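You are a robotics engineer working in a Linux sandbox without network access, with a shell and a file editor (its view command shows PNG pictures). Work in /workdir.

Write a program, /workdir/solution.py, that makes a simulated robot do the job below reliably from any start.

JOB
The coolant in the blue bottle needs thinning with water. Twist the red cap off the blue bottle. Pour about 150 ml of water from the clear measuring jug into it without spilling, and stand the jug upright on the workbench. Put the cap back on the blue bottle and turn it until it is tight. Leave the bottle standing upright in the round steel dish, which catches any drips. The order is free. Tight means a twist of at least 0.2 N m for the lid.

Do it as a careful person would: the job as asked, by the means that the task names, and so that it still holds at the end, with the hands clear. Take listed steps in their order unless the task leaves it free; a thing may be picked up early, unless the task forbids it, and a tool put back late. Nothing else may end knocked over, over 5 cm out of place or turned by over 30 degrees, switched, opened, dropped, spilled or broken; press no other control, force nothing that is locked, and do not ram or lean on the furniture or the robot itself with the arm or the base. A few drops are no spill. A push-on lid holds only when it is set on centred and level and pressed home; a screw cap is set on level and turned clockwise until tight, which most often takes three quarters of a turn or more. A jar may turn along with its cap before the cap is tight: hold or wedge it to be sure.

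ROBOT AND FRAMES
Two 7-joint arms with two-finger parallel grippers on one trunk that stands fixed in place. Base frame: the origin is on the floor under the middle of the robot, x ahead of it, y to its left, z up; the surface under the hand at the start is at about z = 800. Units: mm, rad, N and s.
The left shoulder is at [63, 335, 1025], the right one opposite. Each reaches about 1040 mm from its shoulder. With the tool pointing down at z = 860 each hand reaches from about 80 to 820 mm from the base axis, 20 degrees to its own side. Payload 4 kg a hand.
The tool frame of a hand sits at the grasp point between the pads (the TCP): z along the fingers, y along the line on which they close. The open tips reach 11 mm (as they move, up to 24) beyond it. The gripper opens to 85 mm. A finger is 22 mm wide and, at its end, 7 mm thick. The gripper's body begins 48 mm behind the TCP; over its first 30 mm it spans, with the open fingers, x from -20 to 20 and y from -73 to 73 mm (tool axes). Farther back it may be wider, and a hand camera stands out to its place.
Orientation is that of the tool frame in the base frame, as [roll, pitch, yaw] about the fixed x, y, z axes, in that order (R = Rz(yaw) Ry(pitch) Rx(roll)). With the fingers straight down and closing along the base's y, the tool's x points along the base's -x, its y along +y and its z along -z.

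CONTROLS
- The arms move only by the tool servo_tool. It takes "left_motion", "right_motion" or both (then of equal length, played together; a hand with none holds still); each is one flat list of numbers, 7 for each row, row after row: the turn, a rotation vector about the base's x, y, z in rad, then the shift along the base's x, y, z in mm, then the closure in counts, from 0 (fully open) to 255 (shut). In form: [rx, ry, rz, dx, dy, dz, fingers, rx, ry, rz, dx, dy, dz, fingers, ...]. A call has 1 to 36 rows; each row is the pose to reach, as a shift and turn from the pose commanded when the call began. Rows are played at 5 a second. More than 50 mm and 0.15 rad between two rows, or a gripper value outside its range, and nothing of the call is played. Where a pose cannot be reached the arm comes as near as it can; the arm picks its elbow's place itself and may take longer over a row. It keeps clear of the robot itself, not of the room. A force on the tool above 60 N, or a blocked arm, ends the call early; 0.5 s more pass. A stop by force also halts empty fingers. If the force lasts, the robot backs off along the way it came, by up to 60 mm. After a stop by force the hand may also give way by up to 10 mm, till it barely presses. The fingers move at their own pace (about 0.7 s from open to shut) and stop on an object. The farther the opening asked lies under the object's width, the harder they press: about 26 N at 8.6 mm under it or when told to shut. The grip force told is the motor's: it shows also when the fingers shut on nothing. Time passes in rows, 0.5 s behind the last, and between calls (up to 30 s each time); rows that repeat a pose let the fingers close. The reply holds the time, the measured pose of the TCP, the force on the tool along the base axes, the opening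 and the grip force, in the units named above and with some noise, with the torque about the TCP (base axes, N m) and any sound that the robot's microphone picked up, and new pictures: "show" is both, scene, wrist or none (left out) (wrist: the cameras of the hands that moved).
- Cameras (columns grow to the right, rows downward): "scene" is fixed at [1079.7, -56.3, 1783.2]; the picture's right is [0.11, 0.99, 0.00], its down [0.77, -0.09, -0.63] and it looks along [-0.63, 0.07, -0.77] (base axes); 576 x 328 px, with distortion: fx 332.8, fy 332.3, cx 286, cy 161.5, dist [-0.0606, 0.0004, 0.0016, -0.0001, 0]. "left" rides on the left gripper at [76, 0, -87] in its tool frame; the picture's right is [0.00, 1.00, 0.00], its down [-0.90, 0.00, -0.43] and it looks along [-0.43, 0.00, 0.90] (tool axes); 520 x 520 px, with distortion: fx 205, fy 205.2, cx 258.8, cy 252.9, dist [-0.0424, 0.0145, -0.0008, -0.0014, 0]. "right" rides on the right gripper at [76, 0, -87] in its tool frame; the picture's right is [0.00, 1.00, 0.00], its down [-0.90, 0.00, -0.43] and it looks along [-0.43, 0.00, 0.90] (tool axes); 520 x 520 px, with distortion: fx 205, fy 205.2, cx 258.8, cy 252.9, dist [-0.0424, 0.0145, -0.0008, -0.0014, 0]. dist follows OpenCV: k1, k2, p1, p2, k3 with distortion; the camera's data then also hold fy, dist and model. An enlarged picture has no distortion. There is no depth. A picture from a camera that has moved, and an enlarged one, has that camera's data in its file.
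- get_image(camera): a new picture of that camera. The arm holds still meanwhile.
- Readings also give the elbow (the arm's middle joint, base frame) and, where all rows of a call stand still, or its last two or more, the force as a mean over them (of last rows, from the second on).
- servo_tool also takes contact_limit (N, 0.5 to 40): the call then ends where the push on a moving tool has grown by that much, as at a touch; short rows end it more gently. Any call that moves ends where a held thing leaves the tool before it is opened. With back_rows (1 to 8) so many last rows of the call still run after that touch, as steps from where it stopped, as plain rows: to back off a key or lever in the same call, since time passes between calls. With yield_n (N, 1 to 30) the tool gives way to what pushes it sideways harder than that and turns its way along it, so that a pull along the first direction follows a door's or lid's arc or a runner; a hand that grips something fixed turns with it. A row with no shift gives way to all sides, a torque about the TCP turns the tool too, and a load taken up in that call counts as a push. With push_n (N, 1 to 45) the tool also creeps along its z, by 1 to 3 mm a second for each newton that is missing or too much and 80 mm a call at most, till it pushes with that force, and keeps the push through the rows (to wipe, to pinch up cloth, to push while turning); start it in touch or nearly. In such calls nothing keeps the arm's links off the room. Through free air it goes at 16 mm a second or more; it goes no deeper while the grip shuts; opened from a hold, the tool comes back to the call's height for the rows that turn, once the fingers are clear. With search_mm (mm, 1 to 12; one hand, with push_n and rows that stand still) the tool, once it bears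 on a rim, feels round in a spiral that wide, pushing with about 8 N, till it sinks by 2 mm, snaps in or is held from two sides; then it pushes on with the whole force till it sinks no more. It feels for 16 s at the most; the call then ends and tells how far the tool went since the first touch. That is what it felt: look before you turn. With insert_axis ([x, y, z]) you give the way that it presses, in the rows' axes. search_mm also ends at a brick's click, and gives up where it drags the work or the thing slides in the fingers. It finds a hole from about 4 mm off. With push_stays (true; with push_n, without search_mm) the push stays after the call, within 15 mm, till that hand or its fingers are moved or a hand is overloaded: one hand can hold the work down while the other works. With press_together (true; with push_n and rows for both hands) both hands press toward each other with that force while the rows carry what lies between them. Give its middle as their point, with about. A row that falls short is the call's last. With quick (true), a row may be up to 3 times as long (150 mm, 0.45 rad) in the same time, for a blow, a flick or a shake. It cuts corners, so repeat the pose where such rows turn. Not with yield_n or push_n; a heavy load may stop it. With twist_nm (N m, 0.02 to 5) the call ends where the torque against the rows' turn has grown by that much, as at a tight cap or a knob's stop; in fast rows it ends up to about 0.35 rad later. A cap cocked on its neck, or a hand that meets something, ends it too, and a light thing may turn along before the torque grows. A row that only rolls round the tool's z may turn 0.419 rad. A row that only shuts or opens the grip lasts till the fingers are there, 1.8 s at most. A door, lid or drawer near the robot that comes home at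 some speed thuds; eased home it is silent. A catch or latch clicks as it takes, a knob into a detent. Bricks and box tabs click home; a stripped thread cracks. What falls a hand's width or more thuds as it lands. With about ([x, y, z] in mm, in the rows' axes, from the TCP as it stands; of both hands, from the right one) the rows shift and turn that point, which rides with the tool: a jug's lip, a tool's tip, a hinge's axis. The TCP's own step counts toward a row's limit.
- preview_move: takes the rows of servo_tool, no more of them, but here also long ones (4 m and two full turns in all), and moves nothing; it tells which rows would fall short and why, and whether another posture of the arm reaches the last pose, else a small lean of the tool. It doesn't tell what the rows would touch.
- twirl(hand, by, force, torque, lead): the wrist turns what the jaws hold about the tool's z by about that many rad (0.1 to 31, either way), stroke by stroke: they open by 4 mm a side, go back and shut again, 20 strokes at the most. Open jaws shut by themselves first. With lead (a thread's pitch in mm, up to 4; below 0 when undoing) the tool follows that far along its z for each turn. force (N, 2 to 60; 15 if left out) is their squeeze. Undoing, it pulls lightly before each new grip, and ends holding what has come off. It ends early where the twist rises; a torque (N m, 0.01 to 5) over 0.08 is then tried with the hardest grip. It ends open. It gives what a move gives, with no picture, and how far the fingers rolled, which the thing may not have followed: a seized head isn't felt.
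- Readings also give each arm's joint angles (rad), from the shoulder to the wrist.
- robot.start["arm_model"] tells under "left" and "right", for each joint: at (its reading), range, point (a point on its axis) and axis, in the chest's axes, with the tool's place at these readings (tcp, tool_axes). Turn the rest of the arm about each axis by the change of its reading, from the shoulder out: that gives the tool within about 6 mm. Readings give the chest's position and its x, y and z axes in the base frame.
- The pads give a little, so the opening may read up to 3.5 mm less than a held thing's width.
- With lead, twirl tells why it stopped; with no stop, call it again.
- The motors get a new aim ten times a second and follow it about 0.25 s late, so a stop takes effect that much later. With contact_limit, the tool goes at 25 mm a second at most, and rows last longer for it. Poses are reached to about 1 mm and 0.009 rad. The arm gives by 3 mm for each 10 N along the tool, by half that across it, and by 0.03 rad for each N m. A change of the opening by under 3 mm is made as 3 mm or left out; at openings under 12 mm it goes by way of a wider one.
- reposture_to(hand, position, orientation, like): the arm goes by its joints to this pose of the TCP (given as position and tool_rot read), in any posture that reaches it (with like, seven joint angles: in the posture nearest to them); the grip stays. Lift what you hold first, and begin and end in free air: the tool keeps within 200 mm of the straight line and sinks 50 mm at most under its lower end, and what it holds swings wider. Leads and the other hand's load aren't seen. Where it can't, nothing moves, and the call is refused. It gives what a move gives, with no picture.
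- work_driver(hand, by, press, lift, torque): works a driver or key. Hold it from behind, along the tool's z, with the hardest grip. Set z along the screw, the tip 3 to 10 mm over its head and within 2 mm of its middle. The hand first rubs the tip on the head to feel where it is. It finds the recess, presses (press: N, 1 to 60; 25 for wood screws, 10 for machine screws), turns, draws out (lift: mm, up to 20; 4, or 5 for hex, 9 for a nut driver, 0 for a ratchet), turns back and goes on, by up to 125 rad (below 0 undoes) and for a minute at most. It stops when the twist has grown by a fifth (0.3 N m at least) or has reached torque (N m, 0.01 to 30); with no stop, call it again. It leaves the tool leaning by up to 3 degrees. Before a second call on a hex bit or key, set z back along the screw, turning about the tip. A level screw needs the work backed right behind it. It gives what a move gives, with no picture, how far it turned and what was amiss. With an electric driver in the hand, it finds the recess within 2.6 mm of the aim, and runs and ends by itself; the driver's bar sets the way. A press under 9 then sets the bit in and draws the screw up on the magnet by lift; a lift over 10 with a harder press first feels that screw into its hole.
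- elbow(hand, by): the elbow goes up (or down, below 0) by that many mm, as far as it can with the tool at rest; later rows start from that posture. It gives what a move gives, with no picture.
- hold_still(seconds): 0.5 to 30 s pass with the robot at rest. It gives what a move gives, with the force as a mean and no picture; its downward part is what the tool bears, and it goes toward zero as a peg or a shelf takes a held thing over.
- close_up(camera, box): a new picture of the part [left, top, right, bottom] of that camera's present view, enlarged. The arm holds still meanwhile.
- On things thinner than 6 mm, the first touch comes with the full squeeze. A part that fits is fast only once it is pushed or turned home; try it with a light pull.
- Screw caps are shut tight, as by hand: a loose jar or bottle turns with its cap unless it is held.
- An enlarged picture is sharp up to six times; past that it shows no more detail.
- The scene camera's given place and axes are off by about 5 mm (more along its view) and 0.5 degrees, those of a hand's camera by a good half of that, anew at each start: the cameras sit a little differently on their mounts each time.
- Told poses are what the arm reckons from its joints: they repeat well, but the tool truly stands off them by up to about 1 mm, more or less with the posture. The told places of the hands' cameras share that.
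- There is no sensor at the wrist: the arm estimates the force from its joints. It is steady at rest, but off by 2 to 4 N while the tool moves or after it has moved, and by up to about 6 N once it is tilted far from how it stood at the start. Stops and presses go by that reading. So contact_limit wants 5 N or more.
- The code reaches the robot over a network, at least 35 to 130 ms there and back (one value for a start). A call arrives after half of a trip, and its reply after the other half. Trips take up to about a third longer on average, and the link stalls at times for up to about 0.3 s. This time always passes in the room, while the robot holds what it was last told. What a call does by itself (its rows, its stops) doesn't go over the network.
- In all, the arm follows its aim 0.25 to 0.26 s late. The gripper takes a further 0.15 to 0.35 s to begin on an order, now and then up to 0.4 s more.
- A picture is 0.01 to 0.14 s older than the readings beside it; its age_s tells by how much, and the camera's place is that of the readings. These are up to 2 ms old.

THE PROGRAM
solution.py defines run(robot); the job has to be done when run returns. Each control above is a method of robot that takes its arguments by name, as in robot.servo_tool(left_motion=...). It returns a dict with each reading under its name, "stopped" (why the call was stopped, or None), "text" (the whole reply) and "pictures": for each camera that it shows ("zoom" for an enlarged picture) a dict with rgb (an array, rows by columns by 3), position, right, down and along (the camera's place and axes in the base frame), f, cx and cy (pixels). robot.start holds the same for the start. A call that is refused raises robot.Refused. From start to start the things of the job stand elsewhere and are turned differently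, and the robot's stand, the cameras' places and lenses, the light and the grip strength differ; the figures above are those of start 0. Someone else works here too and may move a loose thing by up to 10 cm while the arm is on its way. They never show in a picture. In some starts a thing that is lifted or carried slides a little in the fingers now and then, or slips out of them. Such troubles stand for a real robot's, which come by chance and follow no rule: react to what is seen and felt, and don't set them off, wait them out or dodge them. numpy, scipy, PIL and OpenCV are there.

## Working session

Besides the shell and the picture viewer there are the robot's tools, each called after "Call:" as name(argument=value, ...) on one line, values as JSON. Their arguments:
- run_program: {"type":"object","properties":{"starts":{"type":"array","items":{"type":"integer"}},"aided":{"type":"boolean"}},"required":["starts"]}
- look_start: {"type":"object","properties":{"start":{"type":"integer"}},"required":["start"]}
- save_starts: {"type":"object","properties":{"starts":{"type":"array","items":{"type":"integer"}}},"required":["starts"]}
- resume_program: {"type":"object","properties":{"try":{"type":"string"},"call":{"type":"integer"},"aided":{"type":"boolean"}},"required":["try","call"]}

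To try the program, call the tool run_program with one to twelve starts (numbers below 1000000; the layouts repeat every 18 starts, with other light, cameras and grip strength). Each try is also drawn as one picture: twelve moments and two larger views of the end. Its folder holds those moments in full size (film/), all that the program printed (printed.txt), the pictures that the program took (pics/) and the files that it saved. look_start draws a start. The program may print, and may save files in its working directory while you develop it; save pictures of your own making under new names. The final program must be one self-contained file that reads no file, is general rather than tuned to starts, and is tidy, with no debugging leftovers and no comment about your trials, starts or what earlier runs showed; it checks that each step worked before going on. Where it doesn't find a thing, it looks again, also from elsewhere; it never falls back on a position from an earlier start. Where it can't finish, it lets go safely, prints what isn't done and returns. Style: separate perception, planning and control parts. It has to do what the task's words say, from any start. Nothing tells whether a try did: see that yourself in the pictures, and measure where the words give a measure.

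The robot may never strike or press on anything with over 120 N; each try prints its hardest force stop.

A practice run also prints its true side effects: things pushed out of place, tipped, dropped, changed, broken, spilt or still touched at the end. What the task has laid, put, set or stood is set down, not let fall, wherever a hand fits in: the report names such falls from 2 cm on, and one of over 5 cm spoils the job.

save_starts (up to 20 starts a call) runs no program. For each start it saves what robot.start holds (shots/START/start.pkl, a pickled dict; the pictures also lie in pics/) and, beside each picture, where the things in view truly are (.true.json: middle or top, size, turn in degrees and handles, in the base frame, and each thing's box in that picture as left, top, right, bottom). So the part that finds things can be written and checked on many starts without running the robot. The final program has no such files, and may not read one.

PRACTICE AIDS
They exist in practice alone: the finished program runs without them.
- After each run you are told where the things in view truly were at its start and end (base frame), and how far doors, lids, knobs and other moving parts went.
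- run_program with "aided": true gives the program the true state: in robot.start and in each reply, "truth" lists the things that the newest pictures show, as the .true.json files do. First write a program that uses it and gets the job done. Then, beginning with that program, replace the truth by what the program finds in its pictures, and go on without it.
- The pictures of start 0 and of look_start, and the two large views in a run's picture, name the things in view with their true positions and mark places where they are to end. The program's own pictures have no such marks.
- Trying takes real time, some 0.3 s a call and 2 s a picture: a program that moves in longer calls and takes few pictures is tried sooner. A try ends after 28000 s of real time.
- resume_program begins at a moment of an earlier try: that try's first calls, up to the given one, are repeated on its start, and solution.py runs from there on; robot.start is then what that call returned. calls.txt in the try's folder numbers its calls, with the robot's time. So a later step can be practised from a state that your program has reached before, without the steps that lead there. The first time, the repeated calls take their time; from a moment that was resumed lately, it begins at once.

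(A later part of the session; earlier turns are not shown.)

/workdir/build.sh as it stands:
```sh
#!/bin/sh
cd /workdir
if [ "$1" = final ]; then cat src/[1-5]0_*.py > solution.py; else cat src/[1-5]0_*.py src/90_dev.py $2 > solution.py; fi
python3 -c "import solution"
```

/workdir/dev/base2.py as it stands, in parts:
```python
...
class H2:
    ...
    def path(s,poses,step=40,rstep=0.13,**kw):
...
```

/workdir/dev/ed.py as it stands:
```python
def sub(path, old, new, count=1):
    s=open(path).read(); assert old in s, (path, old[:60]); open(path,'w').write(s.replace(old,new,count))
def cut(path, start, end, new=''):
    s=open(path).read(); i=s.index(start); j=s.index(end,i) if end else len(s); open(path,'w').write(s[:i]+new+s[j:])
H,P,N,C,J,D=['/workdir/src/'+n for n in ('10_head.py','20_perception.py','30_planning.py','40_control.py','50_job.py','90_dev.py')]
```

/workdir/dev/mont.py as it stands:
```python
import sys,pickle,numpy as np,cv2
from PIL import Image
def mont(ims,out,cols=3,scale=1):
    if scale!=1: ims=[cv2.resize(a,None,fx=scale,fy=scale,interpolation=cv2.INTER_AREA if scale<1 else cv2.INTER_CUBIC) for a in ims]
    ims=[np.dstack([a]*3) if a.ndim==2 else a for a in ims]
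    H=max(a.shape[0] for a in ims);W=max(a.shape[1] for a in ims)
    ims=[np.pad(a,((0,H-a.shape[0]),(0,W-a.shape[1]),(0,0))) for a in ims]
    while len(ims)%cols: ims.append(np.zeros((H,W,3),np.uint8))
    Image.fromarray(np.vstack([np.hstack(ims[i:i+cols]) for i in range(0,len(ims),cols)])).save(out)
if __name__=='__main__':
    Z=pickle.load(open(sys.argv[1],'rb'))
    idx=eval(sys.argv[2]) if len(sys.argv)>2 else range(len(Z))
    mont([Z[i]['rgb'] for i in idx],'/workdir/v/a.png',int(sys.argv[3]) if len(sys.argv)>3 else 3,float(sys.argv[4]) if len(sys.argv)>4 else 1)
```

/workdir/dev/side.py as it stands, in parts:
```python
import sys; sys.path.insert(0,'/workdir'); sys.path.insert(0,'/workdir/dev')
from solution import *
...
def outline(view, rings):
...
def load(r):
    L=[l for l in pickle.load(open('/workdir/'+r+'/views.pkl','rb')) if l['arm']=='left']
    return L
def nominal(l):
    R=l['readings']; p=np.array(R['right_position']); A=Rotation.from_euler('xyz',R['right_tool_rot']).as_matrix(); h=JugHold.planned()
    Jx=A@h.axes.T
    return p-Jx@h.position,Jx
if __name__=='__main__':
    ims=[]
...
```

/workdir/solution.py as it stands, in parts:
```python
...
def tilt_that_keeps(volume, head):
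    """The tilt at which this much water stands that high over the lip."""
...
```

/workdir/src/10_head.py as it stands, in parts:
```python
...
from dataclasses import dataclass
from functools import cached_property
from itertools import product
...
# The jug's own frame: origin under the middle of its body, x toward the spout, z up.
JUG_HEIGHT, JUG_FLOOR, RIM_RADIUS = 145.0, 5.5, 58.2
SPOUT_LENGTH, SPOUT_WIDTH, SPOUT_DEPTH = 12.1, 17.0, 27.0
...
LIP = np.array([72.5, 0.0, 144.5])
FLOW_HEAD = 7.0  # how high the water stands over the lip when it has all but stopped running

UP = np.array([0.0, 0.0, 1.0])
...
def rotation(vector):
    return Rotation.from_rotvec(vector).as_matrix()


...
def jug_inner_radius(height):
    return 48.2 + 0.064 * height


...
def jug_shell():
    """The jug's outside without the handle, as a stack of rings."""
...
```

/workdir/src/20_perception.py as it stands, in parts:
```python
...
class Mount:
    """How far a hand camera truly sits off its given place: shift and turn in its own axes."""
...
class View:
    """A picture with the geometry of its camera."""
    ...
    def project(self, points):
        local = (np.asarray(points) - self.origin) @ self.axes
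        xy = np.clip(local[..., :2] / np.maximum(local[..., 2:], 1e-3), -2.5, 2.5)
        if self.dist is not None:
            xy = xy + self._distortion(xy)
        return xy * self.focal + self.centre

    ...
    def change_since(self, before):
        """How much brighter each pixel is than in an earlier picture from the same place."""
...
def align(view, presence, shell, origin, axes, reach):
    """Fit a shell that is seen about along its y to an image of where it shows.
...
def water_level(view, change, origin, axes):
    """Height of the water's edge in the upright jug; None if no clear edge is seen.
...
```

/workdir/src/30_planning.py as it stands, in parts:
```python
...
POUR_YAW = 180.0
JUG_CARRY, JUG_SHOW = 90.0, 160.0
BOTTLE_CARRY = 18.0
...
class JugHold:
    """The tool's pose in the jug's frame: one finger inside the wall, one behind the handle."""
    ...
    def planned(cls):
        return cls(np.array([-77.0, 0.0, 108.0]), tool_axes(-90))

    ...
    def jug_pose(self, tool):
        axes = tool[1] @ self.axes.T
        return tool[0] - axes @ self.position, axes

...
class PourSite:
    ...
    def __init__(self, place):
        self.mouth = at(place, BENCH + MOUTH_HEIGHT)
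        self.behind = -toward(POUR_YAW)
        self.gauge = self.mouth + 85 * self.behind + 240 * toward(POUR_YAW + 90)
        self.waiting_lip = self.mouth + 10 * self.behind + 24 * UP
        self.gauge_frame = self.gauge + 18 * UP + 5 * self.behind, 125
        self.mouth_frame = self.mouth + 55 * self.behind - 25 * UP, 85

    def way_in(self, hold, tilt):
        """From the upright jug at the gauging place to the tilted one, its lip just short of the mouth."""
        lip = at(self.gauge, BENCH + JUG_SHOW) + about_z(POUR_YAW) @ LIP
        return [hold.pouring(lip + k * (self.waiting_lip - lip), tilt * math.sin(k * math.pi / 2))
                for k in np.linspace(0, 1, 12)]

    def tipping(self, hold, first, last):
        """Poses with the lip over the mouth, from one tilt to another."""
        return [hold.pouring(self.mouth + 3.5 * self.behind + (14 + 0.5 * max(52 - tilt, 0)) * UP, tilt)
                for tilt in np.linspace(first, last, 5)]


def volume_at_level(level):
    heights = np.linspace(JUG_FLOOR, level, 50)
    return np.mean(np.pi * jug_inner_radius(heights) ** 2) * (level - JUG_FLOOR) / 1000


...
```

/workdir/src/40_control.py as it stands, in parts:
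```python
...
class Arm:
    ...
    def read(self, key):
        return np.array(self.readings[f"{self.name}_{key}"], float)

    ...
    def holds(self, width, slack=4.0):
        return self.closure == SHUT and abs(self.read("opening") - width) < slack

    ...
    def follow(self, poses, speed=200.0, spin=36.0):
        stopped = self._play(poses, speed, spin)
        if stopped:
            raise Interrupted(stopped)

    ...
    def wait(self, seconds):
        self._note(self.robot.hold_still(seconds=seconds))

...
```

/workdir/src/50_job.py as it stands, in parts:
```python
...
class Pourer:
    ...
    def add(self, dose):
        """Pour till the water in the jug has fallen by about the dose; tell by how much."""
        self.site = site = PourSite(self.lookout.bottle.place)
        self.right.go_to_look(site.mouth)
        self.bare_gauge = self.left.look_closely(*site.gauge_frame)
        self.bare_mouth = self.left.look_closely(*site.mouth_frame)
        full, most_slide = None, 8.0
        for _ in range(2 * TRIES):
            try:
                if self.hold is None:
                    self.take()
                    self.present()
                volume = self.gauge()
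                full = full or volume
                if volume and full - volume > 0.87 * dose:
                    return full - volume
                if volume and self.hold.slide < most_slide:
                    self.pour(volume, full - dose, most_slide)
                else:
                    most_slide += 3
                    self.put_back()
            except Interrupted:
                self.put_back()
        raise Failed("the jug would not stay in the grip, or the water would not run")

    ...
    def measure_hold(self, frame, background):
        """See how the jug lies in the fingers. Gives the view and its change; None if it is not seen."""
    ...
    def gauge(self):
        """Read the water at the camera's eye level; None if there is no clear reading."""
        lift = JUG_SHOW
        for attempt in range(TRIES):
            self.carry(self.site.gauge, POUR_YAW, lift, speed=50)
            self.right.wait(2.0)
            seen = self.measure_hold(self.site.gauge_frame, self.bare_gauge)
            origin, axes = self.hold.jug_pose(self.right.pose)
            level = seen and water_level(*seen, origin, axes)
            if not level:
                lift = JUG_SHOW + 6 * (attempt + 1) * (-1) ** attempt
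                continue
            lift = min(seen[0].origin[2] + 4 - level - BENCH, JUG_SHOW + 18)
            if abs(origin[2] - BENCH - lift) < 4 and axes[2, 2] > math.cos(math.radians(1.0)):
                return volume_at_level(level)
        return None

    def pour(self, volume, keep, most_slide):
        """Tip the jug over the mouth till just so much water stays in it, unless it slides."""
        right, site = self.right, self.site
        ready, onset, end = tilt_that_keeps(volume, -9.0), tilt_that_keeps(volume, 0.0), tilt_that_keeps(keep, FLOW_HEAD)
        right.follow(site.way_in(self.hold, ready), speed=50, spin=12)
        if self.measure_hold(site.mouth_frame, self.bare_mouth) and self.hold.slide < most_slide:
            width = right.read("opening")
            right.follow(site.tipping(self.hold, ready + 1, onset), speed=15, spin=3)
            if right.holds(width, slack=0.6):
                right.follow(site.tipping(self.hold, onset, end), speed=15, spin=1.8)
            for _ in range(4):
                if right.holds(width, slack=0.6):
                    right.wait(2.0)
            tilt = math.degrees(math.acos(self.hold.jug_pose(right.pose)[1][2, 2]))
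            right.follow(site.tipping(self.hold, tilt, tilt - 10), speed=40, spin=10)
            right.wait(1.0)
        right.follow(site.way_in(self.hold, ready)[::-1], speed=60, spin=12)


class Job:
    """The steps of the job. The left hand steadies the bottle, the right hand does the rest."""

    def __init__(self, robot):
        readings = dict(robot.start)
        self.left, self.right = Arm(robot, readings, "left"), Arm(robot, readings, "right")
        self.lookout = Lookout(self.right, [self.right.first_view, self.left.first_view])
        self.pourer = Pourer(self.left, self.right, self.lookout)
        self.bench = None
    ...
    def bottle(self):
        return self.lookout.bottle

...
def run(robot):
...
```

Call:
run_program(starts=[24,43,22,26,20,19], aided=true)

```text
start 24: the program ran to its end; ended at 244 s after 104 calls; force stops 0; side effects: water jug tipped; spilled 190 ml or g; water jug is still touched; motor oil is still touched; something was spilt; picture: runs/022_start24/film.png
truly, at the start (base frame, mm): coolant bottle middle [494.0, -90.0, 911.0], turned 3.0 degrees; measuring jug middle [482.0, -302.0, 872.0], turned 60.0 degrees; workbench top [833.0, 326.0, 800.0], turned -90.0 degrees; steel parts dish middle [775.0, -120.0, 821.0], turned -90.0 degrees; lid middle [494.0, -90.0, 1015.0], turned 3.0 degrees
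truly, at the end (base frame, mm): coolant bottle middle [483.0, 21.0, 912.0], turned 84.0 degrees; measuring jug middle [565.0, -260.0, 1150.0], turned -167.0 degrees; workbench top [833.0, 326.0, 800.0], turned -90.0 degrees; steel parts dish middle [775.0, -120.0, 821.0], turned -90.0 degrees; lid middle [593.0, -59.0, 811.0], turned 174.0 degrees; extension bar middle [702.0, 100.0, 807.0], turned 2.0 degrees; new pump inlet nut middle [811.0, 93.0, 937.0], turned to -0.0 degrees (shut 0.0, open 360.0); spanner middle [725.0, 330.0, 804.0], turned -86.0 degrees; socket middle [819.0, 222.0, 813.0], turned -55.0 degrees; socket middle [815.0, 258.0, 813.0], turned -75.0 degrees; new pump middle [900.0, 100.0, 876.0], turned 110.0 degrees; new pump soap barb middle [903.0, 15.0, 880.0], slid to 0.0 (shut 0.0, open 0.0); socket middle [819.0, 294.0, 813.0], turned -95.0 degrees; pliers middle [723.0, -312.0, 808.0], turned -82.0 degrees; socket middle [815.0, 330.0, 813.0], turned -115.0 degrees
truly, parts that move: new pump inlet nut turns from 0 (shut) to 360 (open) degrees: -0 at the start, -0 to -0 on the way, -0 at the end; new pump soap barb slides from 0 (shut) to 0 (open) mm: 0 at the start, 0 to 0 on the way, 0 at the end
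Poured about 147 ml.
^^^^^^^^^^^^^^^^^^^^^^^^^^^^^^^^^^^^^^^
  File "solution.py", line 947, in follow
    stopped = self._play(poses, speed, spin)
  File "solution.py", line 942, in _play
    raise Interrupted(f"the {self.name} hand fell short of its pose")
<run_path>.Interrupted: the right hand fell short of its pose

start 43: the program ran to its end; ended at 251 s after 104 calls; force stops 0; side effects: water jug tipped; spilled 200 ml or g; water jug is still touched; motor oil is still touched; something was spilt; picture: runs/022_start43/film.png
truly, at the start (base frame, mm): coolant bottle middle [387.0, -112.0, 911.0], turned -40.0 degrees; measuring jug middle [416.0, -331.0, 872.0], turned -173.0 degrees; workbench top [732.0, 327.0, 800.0], turned -90.0 degrees; steel parts dish middle [675.0, -120.0, 821.0], turned -90.0 degrees; lid middle [387.0, -112.0, 1015.0], turned -40.0 degrees
truly, at the end (base frame, mm): coolant bottle middle [477.0, 20.0, 912.0], turned -96.0 degrees; measuring jug middle [553.0, -257.0, 1156.0], turned 126.0 degrees; workbench top [732.0, 327.0, 800.0], turned -90.0 degrees; steel parts dish middle [675.0, -120.0, 821.0], turned -90.0 degrees; extension bar middle [602.0, 100.0, 807.0], turned 2.0 degrees; new pump inlet nut middle [711.0, 93.0, 937.0], turned to -0.0 degrees (shut 0.0, open 360.0); lid middle [387.0, -139.0, 811.0], turned 165.0 degrees; socket middle [719.0, 222.0, 813.0], turned -55.0 degrees; new pump middle [800.0, 100.0, 876.0], turned 110.0 degrees; new pump soap barb middle [803.0, 16.0, 880.0], slid to 0.0 (shut 0.0, open 0.0); spanner middle [625.0, 330.0, 804.0], turned -86.0 degrees; socket middle [715.0, 258.0, 813.0], turned -75.0 degrees; socket middle [719.0, 294.0, 813.0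], turned -95.0 degrees; socket middle [715.0, 330.0, 813.0], turned -115.0 degrees; pliers middle [623.0, -312.0, 808.0], turned -82.0 degrees
truly, parts that move: new pump inlet nut turns from 0 (shut) to 360 (open) degrees: -0 at the start, -0 to -0 on the way, -0 at the end; new pump soap barb slides from 0 (shut) to 0 (open) mm: 0 at the start, 0 to 0 on the way, 0 at the end
Poured about 141 ml.
^^^^^^^^^^^^^^^^^^^^^^^^^^^^^^^^^^^^^^^
  File "solution.py", line 947, in follow
    stopped = self._play(poses, speed, spin)
  File "solution.py", line 942, in _play
    raise Interrupted(f"the {self.name} hand fell short of its pose")
<run_path>.Interrupted: the right hand fell short of its pose

start 22: the program ran to its end; ended at 251 s after 103 calls; force stops 0; side effects: water jug tipped; spilled 162 ml or g; water jug is still touched; motor oil is still touched; something was spilt; picture: runs/022_start22/film.png
truly, at the start (base frame, mm): coolant bottle middle [543.0, -156.0, 911.0], turned 24.0 degrees; measuring jug middle [567.0, -311.0, 872.0], turned -180.0 degrees; workbench top [833.0, 276.0, 800.0], turned -90.0 degrees; steel parts dish middle [807.0, -175.0, 821.0], turned -170.0 degrees; lid middle [543.0, -156.0, 1015.0], turned 24.0 degrees
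truly, at the end (base frame, mm): coolant bottle middle [490.0, 17.0, 912.0], turned 86.0 degrees; measuring jug middle [569.0, -264.0, 1150.0], turned 149.0 degrees; workbench top [833.0, 276.0, 800.0], turned -90.0 degrees; steel parts dish middle [807.0, -175.0, 821.0], turned -170.0 degrees; lid middle [600.0, -63.0, 811.0], turned 178.0 degrees; extension bar middle [702.0, 50.0, 807.0], turned 2.0 degrees; new pump inlet nut middle [811.0, 43.0, 937.0], turned to -0.0 degrees (shut 0.0, open 360.0); spanner middle [725.0, 280.0, 804.0], turned -86.0 degrees; socket middle [819.0, 172.0, 813.0], turned -55.0 degrees; socket middle [815.0, 208.0, 813.0], turned -75.0 degrees; socket middle [819.0, 244.0, 813.0], turned -95.0 degrees; new pump middle [900.0, 50.0, 876.0], turned 110.0 degrees; socket middle [815.0, 280.0, 813.0], turned -115.0 degrees; new pump soap barb middle [903.0, -35.0, 880.0], slid to 0.0 (shut 0.0, open 0.0)
truly, parts that move: new pump inlet nut turns from 0 (shut) to 360 (open) degrees: -0 at the start, -0 to -0 on the way, -0 at the end; new pump soap barb slides from 0 (shut) to 0 (open) mm: 0 at the start, 0 to 0 on the way, 0 at the end
Poured about 145 ml.
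^^^^^^^^^^^^^^^^^^^^^^^^^^^^^^^^^^^^^^^
  File "solution.py", line 947, in follow
    stopped = self._play(poses, speed, spin)
  File "solution.py", line 942, in _play
    raise Interrupted(f"the {self.name} hand fell short of its pose")
<run_path>.Interrupted: the right hand fell short of its pose

start 26: the program ran to its end; ended at 246 s after 101 calls; force stops 0; side effects: water jug tipped; spilled 228 ml or g; water jug is still touched; motor oil is still touched; something was spilt; picture: runs/022_start26/film.png
truly, at the start (base frame, mm): coolant bottle middle [480.0, -99.0, 911.0], turned -136.0 degrees; measuring jug middle [503.0, -381.0, 872.0], turned 2.0 degrees; workbench top [832.0, 277.0, 800.0], turned -90.0 degrees; steel parts dish middle [709.0, -171.0, 821.0], turned 0.0 degrees; lid middle [480.0, -99.0, 1015.0], turned -137.0 degrees
truly, at the end (base frame, mm): coolant bottle middle [502.0, 19.0, 912.0], turned -95.0 degrees; measuring jug middle [580.0, -261.0, 1151.0], turned 178.0 degrees; workbench top [832.0, 277.0, 800.0], turned -90.0 degrees; steel parts dish middle [709.0, -171.0, 821.0], turned 0.0 degrees; lid middle [602.0, -81.0, 811.0], turned 42.0 degrees; extension bar middle [702.0, 50.0, 807.0], turned 2.0 degrees; new pump inlet nut middle [811.0, 43.0, 937.0], turned to -0.0 degrees (shut 0.0, open 360.0); spanner middle [725.0, 280.0, 804.0], turned -86.0 degrees; socket middle [819.0, 172.0, 813.0], turned -55.0 degrees; socket middle [815.0, 208.0, 813.0], turned -75.0 degrees; socket middle [819.0, 244.0, 813.0], turned -95.0 degrees; new pump middle [900.0, 50.0, 876.0], turned 110.0 degrees; socket middle [815.0, 280.0, 813.0], turned -115.0 degrees; new pump soap barb middle [903.0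, -34.0, 880.0], slid to 0.0 (shut 0.0, open 0.0); pliers middle [723.0, -362.0, 808.0], turned -82.0 degrees
truly, parts that move: new pump inlet nut turns from 0 (shut) to 360 (open) degrees: -0 at the start, -0 to -0 on the way, -0 at the end; new pump soap barb slides from 0 (shut) to 0 (open) mm: 0 at the start, 0 to 0 on the way, 0 at the end
Poured about 143 ml.
^^^^^^^^^^^^^^^^^^^^^^^^^^^^^^^^^^^^^^^
  File "solution.py", line 947, in follow
    stopped = self._play(poses, speed, spin)
  File "solution.py", line 942, in _play
    raise Interrupted(f"the {self.name} hand fell short of its pose")
<run_path>.Interrupted: the right hand fell short of its pose

start 20: the program ran to its end; ended at 273 s after 114 calls; force stops 0; side effects: water jug tipped; spilled 150 ml or g; water jug is still touched; motor oil is still touched; something was spilt; picture: runs/022_start20/film.png
truly, at the start (base frame, mm): coolant bottle middle [417.0, -64.0, 911.0], turned -115.0 degrees; measuring jug middle [482.0, -258.0, 872.0], turned 97.0 degrees; workbench top [783.0, 276.0, 800.0], turned -90.0 degrees; steel parts dish middle [739.0, -172.0, 821.0], turned -85.0 degrees; lid middle [417.0, -64.0, 1015.0], turned -115.0 degrees
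truly, at the end (base frame, mm): coolant bottle middle [480.0, 22.0, 912.0], turned -95.0 degrees; measuring jug middle [565.0, -255.0, 1151.0], turned 117.0 degrees; workbench top [783.0, 276.0, 800.0], turned -90.0 degrees; steel parts dish middle [739.0, -172.0, 821.0], turned -85.0 degrees; lid middle [591.0, -59.0, 811.0], turned -3.0 degrees; extension bar middle [652.0, 50.0, 807.0], turned 2.0 degrees; new pump inlet nut middle [761.0, 43.0, 937.0], turned to -0.0 degrees (shut 0.0, open 360.0); spanner middle [675.0, 280.0, 804.0], turned -86.0 degrees; socket middle [769.0, 172.0, 813.0], turned -55.0 degrees; socket middle [765.0, 208.0, 813.0], turned -75.0 degrees; socket middle [769.0, 244.0, 813.0], turned -95.0 degrees; new pump middle [850.0, 50.0, 876.0], turned 110.0 degrees; socket middle [765.0, 280.0, 813.0], turned -115.0 degrees; new pump soap barb middle [853.0, -35.0, 880.0], slid to 0.0 (shut 0.0, open 0.0); pliers middle [672.0, -362.0, 808.0], turned -82.0 degrees
truly, parts that move: new pump inlet nut turns from 0 (shut) to 360 (open) degrees: -0 at the start, -0 to -0 on the way, -0 at the end; new pump soap barb slides from 0 (shut) to 0 (open) mm: 0 at the start, 0 to 0 on the way, 0 at the end
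Poured about 162 ml.
^^^^^^^^^^^^^^^^^^^^^^^^^^^^^^^^^^^^^^^
  File "solution.py", line 947, in follow
    stopped = self._play(poses, speed, spin)
  File "solution.py", line 942, in _play
    raise Interrupted(f"the {self.name} hand fell short of its pose")
<run_path>.Interrupted: the right hand fell short of its pose

start 19: the program ran to its end; ended at 337 s after 136 calls; force stops 0; side effects: water jug tipped; spilled 154 ml or g; water jug is still touched; motor oil is still touched; something was spilt; picture: runs/022_start19/film.png
truly, at the start (base frame, mm): coolant bottle middle [576.0, 27.0, 911.0], turned 130.0 degrees; measuring jug middle [542.0, -211.0, 872.0], turned 159.0 degrees; workbench top [833.0, 226.0, 800.0], turned -90.0 degrees; steel parts dish middle [775.0, -220.0, 821.0], turned -90.0 degrees; lid middle [576.0, 27.0, 1015.0], turned 130.0 degrees
truly, at the end (base frame, mm): coolant bottle middle [487.0, 73.0, 911.0], turned 83.0 degrees; measuring jug middle [556.0, -206.0, 1159.0], turned 153.0 degrees; workbench top [833.0, 226.0, 800.0], turned -90.0 degrees; steel parts dish middle [775.0, -220.0, 821.0], turned -90.0 degrees; lid middle [578.0, -7.0, 811.0], turned -138.0 degrees; extension bar middle [702.0, 0.0, 807.0], turned 2.0 degrees; spanner middle [725.0, 230.0, 804.0], turned -86.0 degrees; new pump inlet nut middle [811.0, -7.0, 937.0], turned to -0.0 degrees (shut 0.0, open 360.0); socket middle [815.0, 158.0, 813.0], turned -75.0 degrees; socket middle [819.0, 122.0, 813.0], turned -55.0 degrees; socket middle [819.0, 194.0, 813.0], turned -95.0 degrees; socket middle [815.0, 230.0, 813.0], turned -115.0 degrees; new pump middle [900.0, 0.0, 876.0], turned 110.0 degrees
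truly, parts that move: new pump inlet nut turns from 0 (shut) to 360 (open) degrees: -0 at the start, -0 to -0 on the way, -0 at the end; right washer wheel turns from 0 (shut) to 360 (open) degrees: 0 at the start, 0 to 0 on the way, 0 at the end
Poured about 131 ml.
^^^^^^^^^^^^^^^^^^^^^^^^^^^^^^^^^^^^^^^
  File "solution.py", line 947, in follow
    stopped = self._play(poses, speed, spin)
  File "solution.py", line 942, in _play
    raise Interrupted(f"the {self.name} hand fell short of its pose")
<run_path>.Interrupted: the right hand fell short of its pose
```

```bash
cd /workdir && for s in 24 43 22 26 20 19; do echo == $s; grep -E "SLIDE.*jug|MOVED|measure_hold|gauge|LOW|put_back|pour |left the" runs/022_start$s/log.txt | grep -v File | cut -c1-150; done
```

```text
== 24
[82 t176] measure_hold True hold [-0.2  0.   1.7] pitch 0.6 w49.6 tilt 0.5 z 158 err [ 1.6 -0.9 -0.8] T0
[85 t181] measure_hold True hold [-0.1  0.   1.7] pitch 0.5 w49.6 tilt 0.1 z 149 err [ 1.6 -0.9 -1.1] T0
[85 t181] gauge 336.7 
[87 t190] measure_hold True hold [0.3 0.  0.5] pitch 0.4 w49.6 tilt 49.0 z 210 err [ 1.8 -0.8  0.7] T49
[96 t223] pour  
[99 t227] measure_hold True hold [-0.   0.   1.5] pitch 0.6 w49.6 tilt 0.2 z 158 err [ 1.4 -0.7 -0.5] T0
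[102 t231] measure_hold True hold [0.3 0.  1.2] pitch 0.6 w49.6 tilt 0.3 z 168 err [ 0.8 -0.7 -0.1] T0
[102 t231] gauge 189.9 
== 43
[82 t183] measure_hold True hold [-0.6  0.   1. ] pitch 0.4 w49.7 tilt 0.5 z 160 err [1.8 1.2 0.1] T0
[85 t188] measure_hold True hold [-0.9  0.   0.6] pitch 0.6 w49.7 tilt 0.3 z 152 err [ 2.   1.4 -0.3] T1
[85 t188] gauge 343.7 
  SLIDE [86 t196] measuring jug [ 2.9 -1.2  6.3] 50 48.3 pour<add<pour_water
[87 t196] measure_hold True hold [-0.9  0.   5.7] pitch 2.1 w48.3 tilt 50.6 z 204 err [ 0.1  2.1 -0.9] T50
  SLIDE [96 t228] measuring jug [0.6 1.9 5.6] 1 48.1 pour<add<pour_water
[96 t228] pour  
[99 t231] measure_hold True hold [-2.2  0.   7.9] pitch 4.0 w48.1 tilt 1.9 z 155 err [1.9 2.8 0.6] T1
[102 t237] measure_hold True hold [-2.1  0.   8.3] pitch 3.8 w48.1 tilt 0.2 z 170 err [1.7 3.  0.6] T1
[102 t237] gauge 203.2 
== 22
[83 t188] measure_hold True hold [1.7 0.  1.7] pitch 0.1 w49.6 tilt 0.4 z 158 err [ 0.1  0.4 -1.5] T1
[83 t188] gauge 309.0 
[85 t196] measure_hold True hold [1.2 0.  1.4] pitch -0.0 w49.6 tilt 51.0 z 212 err [ 1.5  0.6 -0.9] T51
[95 t230] pour  
[98 t233] measure_hold True hold [2.1 0.  1.3] pitch 0.2 w50.0 tilt 0.4 z 159 err [-0.2  0.4 -0.6] T0
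[101 t238] measure_hold True hold [2.7 0.  1.3] pitch 0.3 w50.0 tilt 0.3 z 176 err [-0.6  0.5 -1.1] T1
[101 t238] gauge 164.1 
== 26
[82 t183] measure_hold True hold [0.6 0.  1.7] pitch -0.2 w50.0 tilt 0.4 z 159 err [ 0.8  0.6 -1.5] T1
[85 t187] measure_hold True hold [0.8 0.  1.7] pitch -0.1 w50.0 tilt 0.4 z 144 err [ 0.8 -0.1 -0.7] T1
[85 t187] gauge 374.4 
[87 t196] measure_hold True hold [-1.   0.   0.8] pitch -0.1 w50.0 tilt 47.8 z 203 err [ 1.2 -0.  -0.3] T47
[96 t228] pour  
[99 t232] measure_hold True hold [0.8 0.  1.8] pitch -0.1 w50.0 tilt 0.2 z 159 err [ 0.9  0.3 -0.8] T1
[99 t232] gauge 231.6 
== 20
  SLIDE [83 t190] measuring jug [0.3 0.1 4.7] 1 49.1 move<carry<gauge
[85 t192] measure_hold True hold [1.1 0.  2.1] pitch 1.4 w49.1 tilt 1.3 z 157 err [-0.1  1.3  0.5] T1
[88 t198] measure_hold True hold [1.1 0.  2.1] pitch 1.4 w49.1 tilt 0.5 z 155 err [-0.2  1.1  0.1] T1
[88 t198] gauge 287.3 
[90 t207] measure_hold True hold [1.1 0.  3.2] pitch 1.4 w49.1 tilt 51.5 z 214 err [-0.3  1.  -0.9] T51
  SLIDE [100 t241] measuring jug [2.6 0.2 5.6] 2 48.1 pour<add<pour_water
[100 t241] pour  
[103 t245] measure_hold True hold [0.3 0.  5. ] pitch 3.1 w48.1 tilt 1.8 z 156 err [-0.7  3.2  1.4] T2
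[106 t250] measure_hold False hold [0.3 0.  5. ] pitch 3.1 w48.1 tilt 0.3 z 175 err [-0.4  3.5  0.9] T3
[109 t254] measure_hold True hold [0.4 0.  5.1] pitch 3.1 w48.1 tilt 0.3 z 149 err [-0.3  3.5  1.2] T3
[112 t259] measure_hold True hold [1.1 0.  2.2] pitch 3.0 w48.1 tilt 0.0 z 178 err [-1.2  3.   4.1] T2
[112 t259] gauge 124.9 
== 19
  SLIDE [80 t180] measuring jug [3.3 2.6 8.3] 2 48.7 turn<present<add
[83 t184] measure_hold True hold [-1.7  0.   7.9] pitch 3.6 w48.4 tilt 3.6 z 147 err [ 2.6  2.8 -0.7] T3
  SLIDE [84 t187] measuring jug [0.3 1.  5.2] 1 48.0 move<carry<gauge
[86 t189] measure_hold True hold [-2.2  0.  10.1] pitch 4.7 w48.0 tilt 1.2 z 160 err [ 2.6  2.9 -0.9] T1
[89 t194] measure_hold True hold [-2.   0.  10.4] pitch 4.7 w48.0 tilt 0.4 z 163 err [ 1.9  2.2 -0.8] T1
[89 t194] gauge 285.5 
  [95 t219] servo_tool feel<lower<put_back | touch  R [480.8, -188.1, 917.7] 48.0
[97 t222] put_back  
  SLIDE [107 t245] measuring jug [0.3 1.  5.3] 1 48.7 move<carry<present
[113 t265] measure_hold True hold [-1.   0.   4.4] pitch 1.9 w48.7 tilt 1.9 z 153 err [ 2.7  1.7 -0.5] T1
[116 t270] measure_hold True hold [-0.9  0.   4.7] pitch 1.9 w48.7 tilt 0.1 z 165 err [ 2.9  0.9 -0.7] T1
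[116 t270] gauge 285.1 
[118 t280] measure_hold True hold [-0.9  0.   6. ] pitch 2.3 w48.4 tilt 51.8 z 213 err [ 1.6  2.1 -1.1] T51
  SLIDE [126 t305] measuring jug [2.6 1.3 2.2] 58 48.4 pour<add<pour_water
[128 t314] pour  
[131 t318] measure_hold True hold [-1.3  0.   5.8] pitch 2.4 w48.4 tilt 0.1 z 159 err [ 2.1  2.3 -0.2] T1
[134 t323] measure_hold True hold [-1.3  0.   6. ] pitch 2.3 w48.4 tilt 0.1 z 178 err [ 2.   2.  -0.1] T1
[134 t323] gauge 154.1 
```

```bash
cd /workdir && cat > dev/t30.py <<'E'
import sys; sys.path.insert(0,'/workdir/dev')
from side import *
def views(run):
    L=load(run); out=[]
    bg=[l for l in L if l['tag'].startswith('add')]
    def V(l):
        m=Mount(); m.error=l['mount']; return View(l['pic'],m)
    for l in L:
        if l['tag'].startswith('measure_hold'):
            out.append((l,V(l),V(bg[0 if 'gauge' in l['tag'] else 1])))
    return out
if __name__=='__main__':
    ims=[]
    for l,v,b in views(sys.argv[1]):
        if 'gauge' not in l['tag']: continue
        d=v.change_since(b); o,J=nominal(l); PIV=JugHold.planned().position
        mo,sh=align(v, np.tanh(np.abs(d) / 0.05), jug_shell() - PIV, o+J@PIV, J, (8, 22, 6))
        J2=J@rotation(mo[3:]); o2=o+J@(PIV+mo[:3])-J2@PIV
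        lv=water_level(v,d,o2,J2)
        print(l['n'],mo[:3].round(1),np.degrees(mo[3:]).round(1),round(sh,2),lv,lv and volume_at_level(lv),((o2+J2@[-14,0,72.5]-l['truth']['measuring jug']['centre'])@J).round(1))
        im=np.dstack([np.uint8(np.clip(128+d*800,0,255))]*3); W=jug_shell()@J2.T+o2; k,n=outline(v,W)
        for p in v.project(W.reshape(-1,3)[k]): cv2.circle(im,tuple(np.int32(np.round(p))),1,(0,255,0),-1)
        ims.append((np.array(l['pic']['rgb']),im))
    ims=ims[-3:]
    mont([a for a,_ in ims]+[b for _,b in ims],'v/a.png',len(ims),0.8)
E
python3 dev/t30.py runs/022_start20
```

```text
85 [-1.2 -1.8 -2.1] [-0.   1.4 -0. ] 0.65 42.430386774241924 287.026238850125 [-0.1 -0.6  0.5]
88 [-1.2 -1.9 -2.1] [-0.   1.5 -0. ] 0.66 42.43636493384838 287.07492786441503 [-0.2 -0.8  0.1]
103 [-3.  3. -2.] [0.  3.1 0. ] 0.49 20.304290551692247 111.78918991254353 [-3.1  6.3  4.4]
106 [-0.8 -1.5 -4.7] [-0.1  3.2  0. ] 0.58 24.644303917884827 145.38452435381947 [-0.6  1.9  1.1]
109 [-0.6 -2.6 -5. ] [-0.1  3.2 -0. ] 0.6 23.333542488515377 135.19848225847653 [-0.2  0.7  1.1]
112 [-1.5 -0.1 -2.1] [-0.  3.  0.] 0.56 22.036635722965002 125.15390417055895 [-1.3  2.9  4.1]
```

View /workdir/v/a.png

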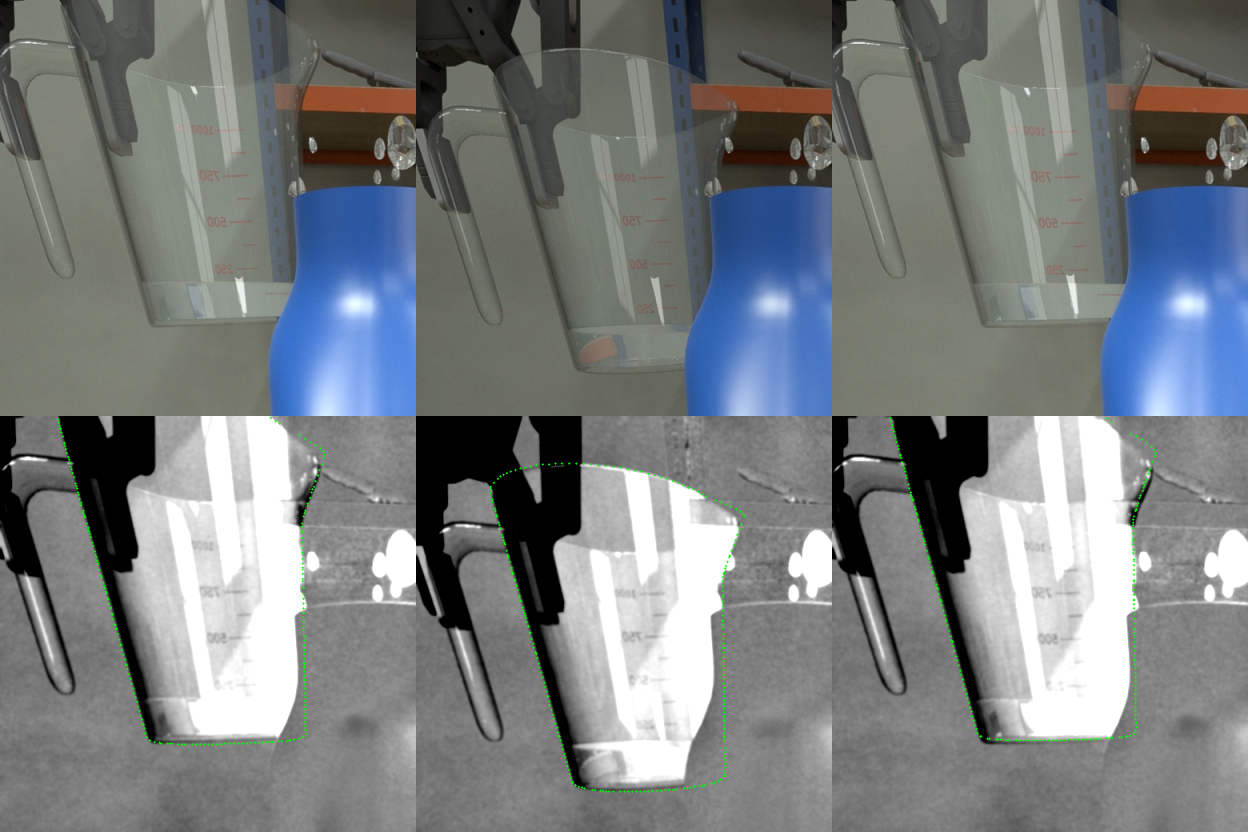

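```bash
cd /workdir && for r in 022_start24 022_start43 022_start22 022_start26 022_start19 021_start24 021_start43 021_start31; do echo $r; python3 dev/t30.py runs/$r | awk '{print}' | sed -E 's/([0-9]\.[0-9])[0-9]{6,}/\1/g'; done
```

```text
022_start24
82 [ 0.2 -0.8 -1.7] [-0.   0.6  0. ] 0.64 48.3 335.8 [ 1.6 -1.6 -0.8]
85 [ 0.  -0.6 -1.7] [-0.   0.5  0. ] 0.69 48.4 336.5 [ 1.6 -1.5 -1.1]
99 [ 0.  -0.5 -1.5] [-0.   0.6  0. ] 0.62 29.4 182.6 [ 1.4 -1.2 -0.5]
102 [-0.3  0.7 -1.1] [-0.   0.7  0. ] 0.61 30.3 189.9 [ 0.8 -0.  -0.1]
022_start43
82 [ 0.5 -1.8 -1. ] [ 0.   0.4 -0. ] 0.74 49.3 343.5 [ 1.8 -0.7  0.1]
85 [ 0.9 -1.9 -0.6] [-0.   0.6  0. ] 0.76 49.2 343.2 [ 2.  -0.5 -0.3]
99 [ 1.6 -2.4 -8.1] [-0.   3.9  0. ] 0.73 30.9 194.9 [1.9 0.4 0.4]
102 [-0.4  1.8 -6.1] [-0.1  3.7  0. ] 0.56 29.6 184.3 [-0.1  4.8  3. ]
022_start22
83 [-1.7 -1.9 -1.7] [-0.   0.1  0. ] 0.66 45.1 308.8 [ 0.1 -1.5 -1.5]
98 [-2.1 -1.1 -1.3] [-0.   0.2  0. ] 0.61 26.3 158.6 [-0.2 -0.7 -0.6]
101 [-2.6  0.4 -1.4] [-0.   0.4  0. ] 0.71 27.1 165.3 [-0.5  1.  -1.2]
022_start26
82 [-0.6  0.  -1.7] [-0.  -0.2  0. ] 0.64 53.0 374.3 [ 0.8  0.6 -1.5]
85 [-0.8 -0.3 -1.7] [-0.  -0.1  0. ] 0.65 53.0 374.3 [ 0.8 -0.4 -0.7]
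99 [-0.8 -0.1 -1.8] [-0.  -0.1  0. ] 0.61 35.5 231.5 [ 0.9  0.3 -0.8]
022_start19
83 [ 1.2 -2.  -8. ] [-0.2  3.6  0. ] 0.73 41.3 278.5 [ 2.6  0.7 -0.8]
86 [  1.4  -2.1 -10.2] [-0.1  4.7 -0. ] 0.71 42.5 288.3 [ 2.5  0.7 -1.1]
89 [  1.2  -1.6 -10.6] [-0.1  4.6  0. ] 0.71 42.2 285.3 [ 1.9  0.5 -1. ]
113 [ 0.9 -1.9 -4.5] [-0.   1.9 -0. ] 0.66 41.5 280.2 [ 2.7 -0.2 -0.5]
116 [ 0.7 -1.2 -4.7] [-0.1  1.8  0. ] 0.76 42.1 284.8 [ 2.8 -0.4 -0.8]
131 [ 1.  -1.7 -5.9] [-0.1  2.4  0. ] 0.68 24.9 147.7 [ 2.   0.6 -0.3]
134 [ 1.1 -1.8 -6. ] [-0.1  2.3  0. ] 0.79 25.6 153.5 [ 2.1  0.2 -0.1]
021_start24
82 [ 0.8 -2.5 -2.4] [-0.1  0.5  0. ] 0.82 48.4 336.6 [ 2.1 -2.7 -1.6]
85 [ 0.9 -2.9 -2.1] [-0.   0.7  0. ] 0.82 48.3 335.7 [ 2.5 -3.4 -1.1]
99 [ 0.9 -2.8 -1.9] [-0.   0.6 -0. ] 0.73 30.1 188.7 [ 2.7 -2.6 -1.3]
102 [ 1.  -3.1 -2.4] [-0.1  0.5 -0. ] 0.73 31.5 199.2 [ 2.1 -3.3 -1. ]
021_start43
83 [ 0.9 -1.1 -4. ] [-0.1  1.7 -0. ] 0.76 49.2 342.6 [1.9 0.6 0.7]
86 [ 1.1 -0.9 -4.2] [-0.2  1.6  0. ] 0.8 49.2 342.8 [1.8 0.6 0.3]
100 [ 1.1 -0.4 -4.2] [-0.1  1.6 -0. ] 0.82 31.2 197.3 [2.2 0.5 0.2]
103 [ 1.3 -1.  -5.4] [-0.3  2.4  0. ] 0.85 31.9 202.4 [1.2 0.9 0.5]
021_start31
82 [-0.6 -1.5 -1.5] [-0.1 -0.2 -0. ] 0.83 46.6 321.6 [ 1.5 -2.1 -0.8]
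85 [-0.6 -1.5 -1.6] [-0.1 -0.2 -0. ] 0.77 46.7 322.4 [ 1.2 -2.3 -1.6]
99 [-0.7 -0.9 -1.5] [-0.1 -0.3 -0. ] 0.75 27.1 165.0 [ 1.5 -1.7 -1.3]
102 [-0.6 -1.3 -1.6] [-0.1 -0.2  0. ] 0.77 28.5 175.7 [ 1.6 -1.9 -1.1]
```

```bash
cd /workdir && python3 - <<'E'
import sys; sys.path.insert(0,'/workdir')
import solution as S, numpy as np
ends=[S.tilt_that_keeps(v-150,7.0) for v in (336.7,343.7,309,374.4,287.3,285.1)]
data=list(zip(ends,(190,200,162,228,150,154)))+[(63.3,226),(65.1,194),(65.9,176),(68.9,140)]
S.jug_inner_radius=lambda h:47.4+0.063*h; S.JUG_FLOOR=4.8
print([round(S.volume_at_level(l)-t,1) for l,t in ((48.4,330),(49.2,339),(45.1,301),(53,368),(42.4,284),(30.3,190),(31.9,200),(27.1,162),(35.5,228),(25.6,154),(24.6,150))])
for head in (7,7.5,8,8.5,9):
    print(head,[round(S.tilt_that_keeps(v,head)-t,1) for t,v in data])
for v in (284,330,368): print(v,[round(S.tilt_that_keeps(v,h),1) for h in (-9,-8,0,1)])
E
```

```text
[np.float64(-0.0), np.float64(-2.6), np.float64(2.7), np.float64(-1.0), np.float64(-1.6), np.float64(-1.5), np.float64(0.7), np.float64(2.2), np.float64(0.5), np.float64(-1.2), np.float64(-4.7)]
7 [-0.6, -0.8, -0.6, -0.6, -1.2, -1.6, -0.3, -0.4, -0.2, -1.1]
7.5 [-0.3, -0.5, -0.3, -0.3, -0.9, -1.3, -0.1, -0.2, 0.0, -0.8]
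8 [-0.0, -0.2, -0.0, -0.0, -0.6, -1.0, 0.2, 0.1, 0.3, -0.5]
8.5 [0.3, 0.1, 0.3, 0.3, -0.3, -0.7, 0.5, 0.4, 0.6, -0.3]
9 [0.5, 0.4, 0.6, 0.5, -0.0, -0.4, 0.8, 0.7, 0.9, 0.0]
284 [51.6, 52.1, 56.3, 56.8]
330 [49.5, 50.0, 54.2, 54.7]
368 [47.8, 48.3, 52.5, 53.1]
```

```bash
cd /workdir/dev && python3 - <<'E'
from ed import *
sub(H,'FLOW_HEAD = 7.0','FLOW_HEAD = 8.4')
sub(H,'145.0, 5.5, 58.2','145.0, 4.8, 58.2')
sub(H,'return 48.2 + 0.064 * height','return 47.4 + 0.063 * height')
sub(N,'JUG_CARRY, JUG_SHOW = 90.0, 160.0','JUG_CARRY, JUG_SHOW = 90.0, 155.0')
sub(N,'self.mouth + 85 * self.behind + 240 * toward','self.mouth + 100 * self.behind + 250 * toward')
sub(N,'self.gauge + 18 * UP + 5 * self.behind, 125','self.gauge + 38 * UP + 5 * self.behind, 135')
sub(J,'JUG_SHOW + 18)','JUG_SHOW + 22)')
sub(J,'''        full, most_slide = None, 8.0
''','''        full, tipped, most_slide = None, None, 8.0
''')
sub(J,'''                if volume and full - volume > 0.87 * dose:''','''                if volume and full - volume > 0.9 * dose:''')
sub(J,'''                    self.pour(volume, full - dose, most_slide)
''','''                    tipped = self.pour(volume, next_tilt(volume, full - dose, tipped), most_slide)
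''')
cut(J,'    def pour(self, volume, keep, most_slide):','class Job:','''    def pour(self, volume, end, most_slide):
        """Tip the jug over the mouth and let it run. Gives the tilt, or None if the jug slid."""
        right, site = self.right, self.site
        ready, onset = tilt_that_keeps(volume, -9.0), tilt_that_keeps(volume, 1.0)
        right.follow(site.way_in(self.hold, ready), speed=50, spin=12)
        steady = self.measure_hold(site.mouth_frame, self.bare_mouth) and self.hold.slide < most_slide
        if steady:
            width = right.read("opening")
            stages = [partial(right.follow, site.tipping(self.hold, ready + 1, onset), speed=15, spin=3),
                      partial(right.follow, site.tipping(self.hold, onset, end), speed=15, spin=1.8),
                      *[partial(right.wait, 2.0)] * 4]
            for stage in stages:
                stage()
                steady = right.holds(width, slack=0.6)
                if not steady:
                    break
            tilt = math.degrees(math.acos(self.hold.jug_pose(right.pose)[1][2, 2]))
            right.follow(site.tipping(self.hold, tilt, tilt - 10), speed=40, spin=10)
            right.wait(1.0)
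        right.follow(site.way_in(self.hold, ready)[::-1], speed=60, spin=12)
        return end if steady else None


''')
sub(H,'from functools import cached_property','from functools import cached_property, partial')
s=open(N).read().rstrip('\n')+'''


def next_tilt(volume, keep, last_tilt):
    """The tilt that leaves so much water, raised by as much as the last pour fell short."""
    lag = 0.0 if last_tilt is None else np.clip(last_tilt - tilt_that_keeps(volume, FLOW_HEAD), 0.0, 2.0)
    return tilt_that_keeps(keep, FLOW_HEAD) + lag


'''
open(N,'w').write(s)
E
cd .. && ./build.sh dev && cat > dev/brief.sh <<'E'
#!/bin/bash
# usage: brief.sh NNN
for d in /workdir/runs/$1_start*; do echo "== $(basename $d) $(grep -E '\] gauge' $d/log.txt | awk '{print $4}' | tr '\n' ' ')"; grep -E "SLIDE|MOVED|False|LOW|left the|Trace|Error|fell short|above 60|blocked" $d/log.txt | grep -v "coolant bottle.*twirl<uncap" | cut -c1-170; done
E
chmod +x dev/brief.sh
```

```text
(no output)
```

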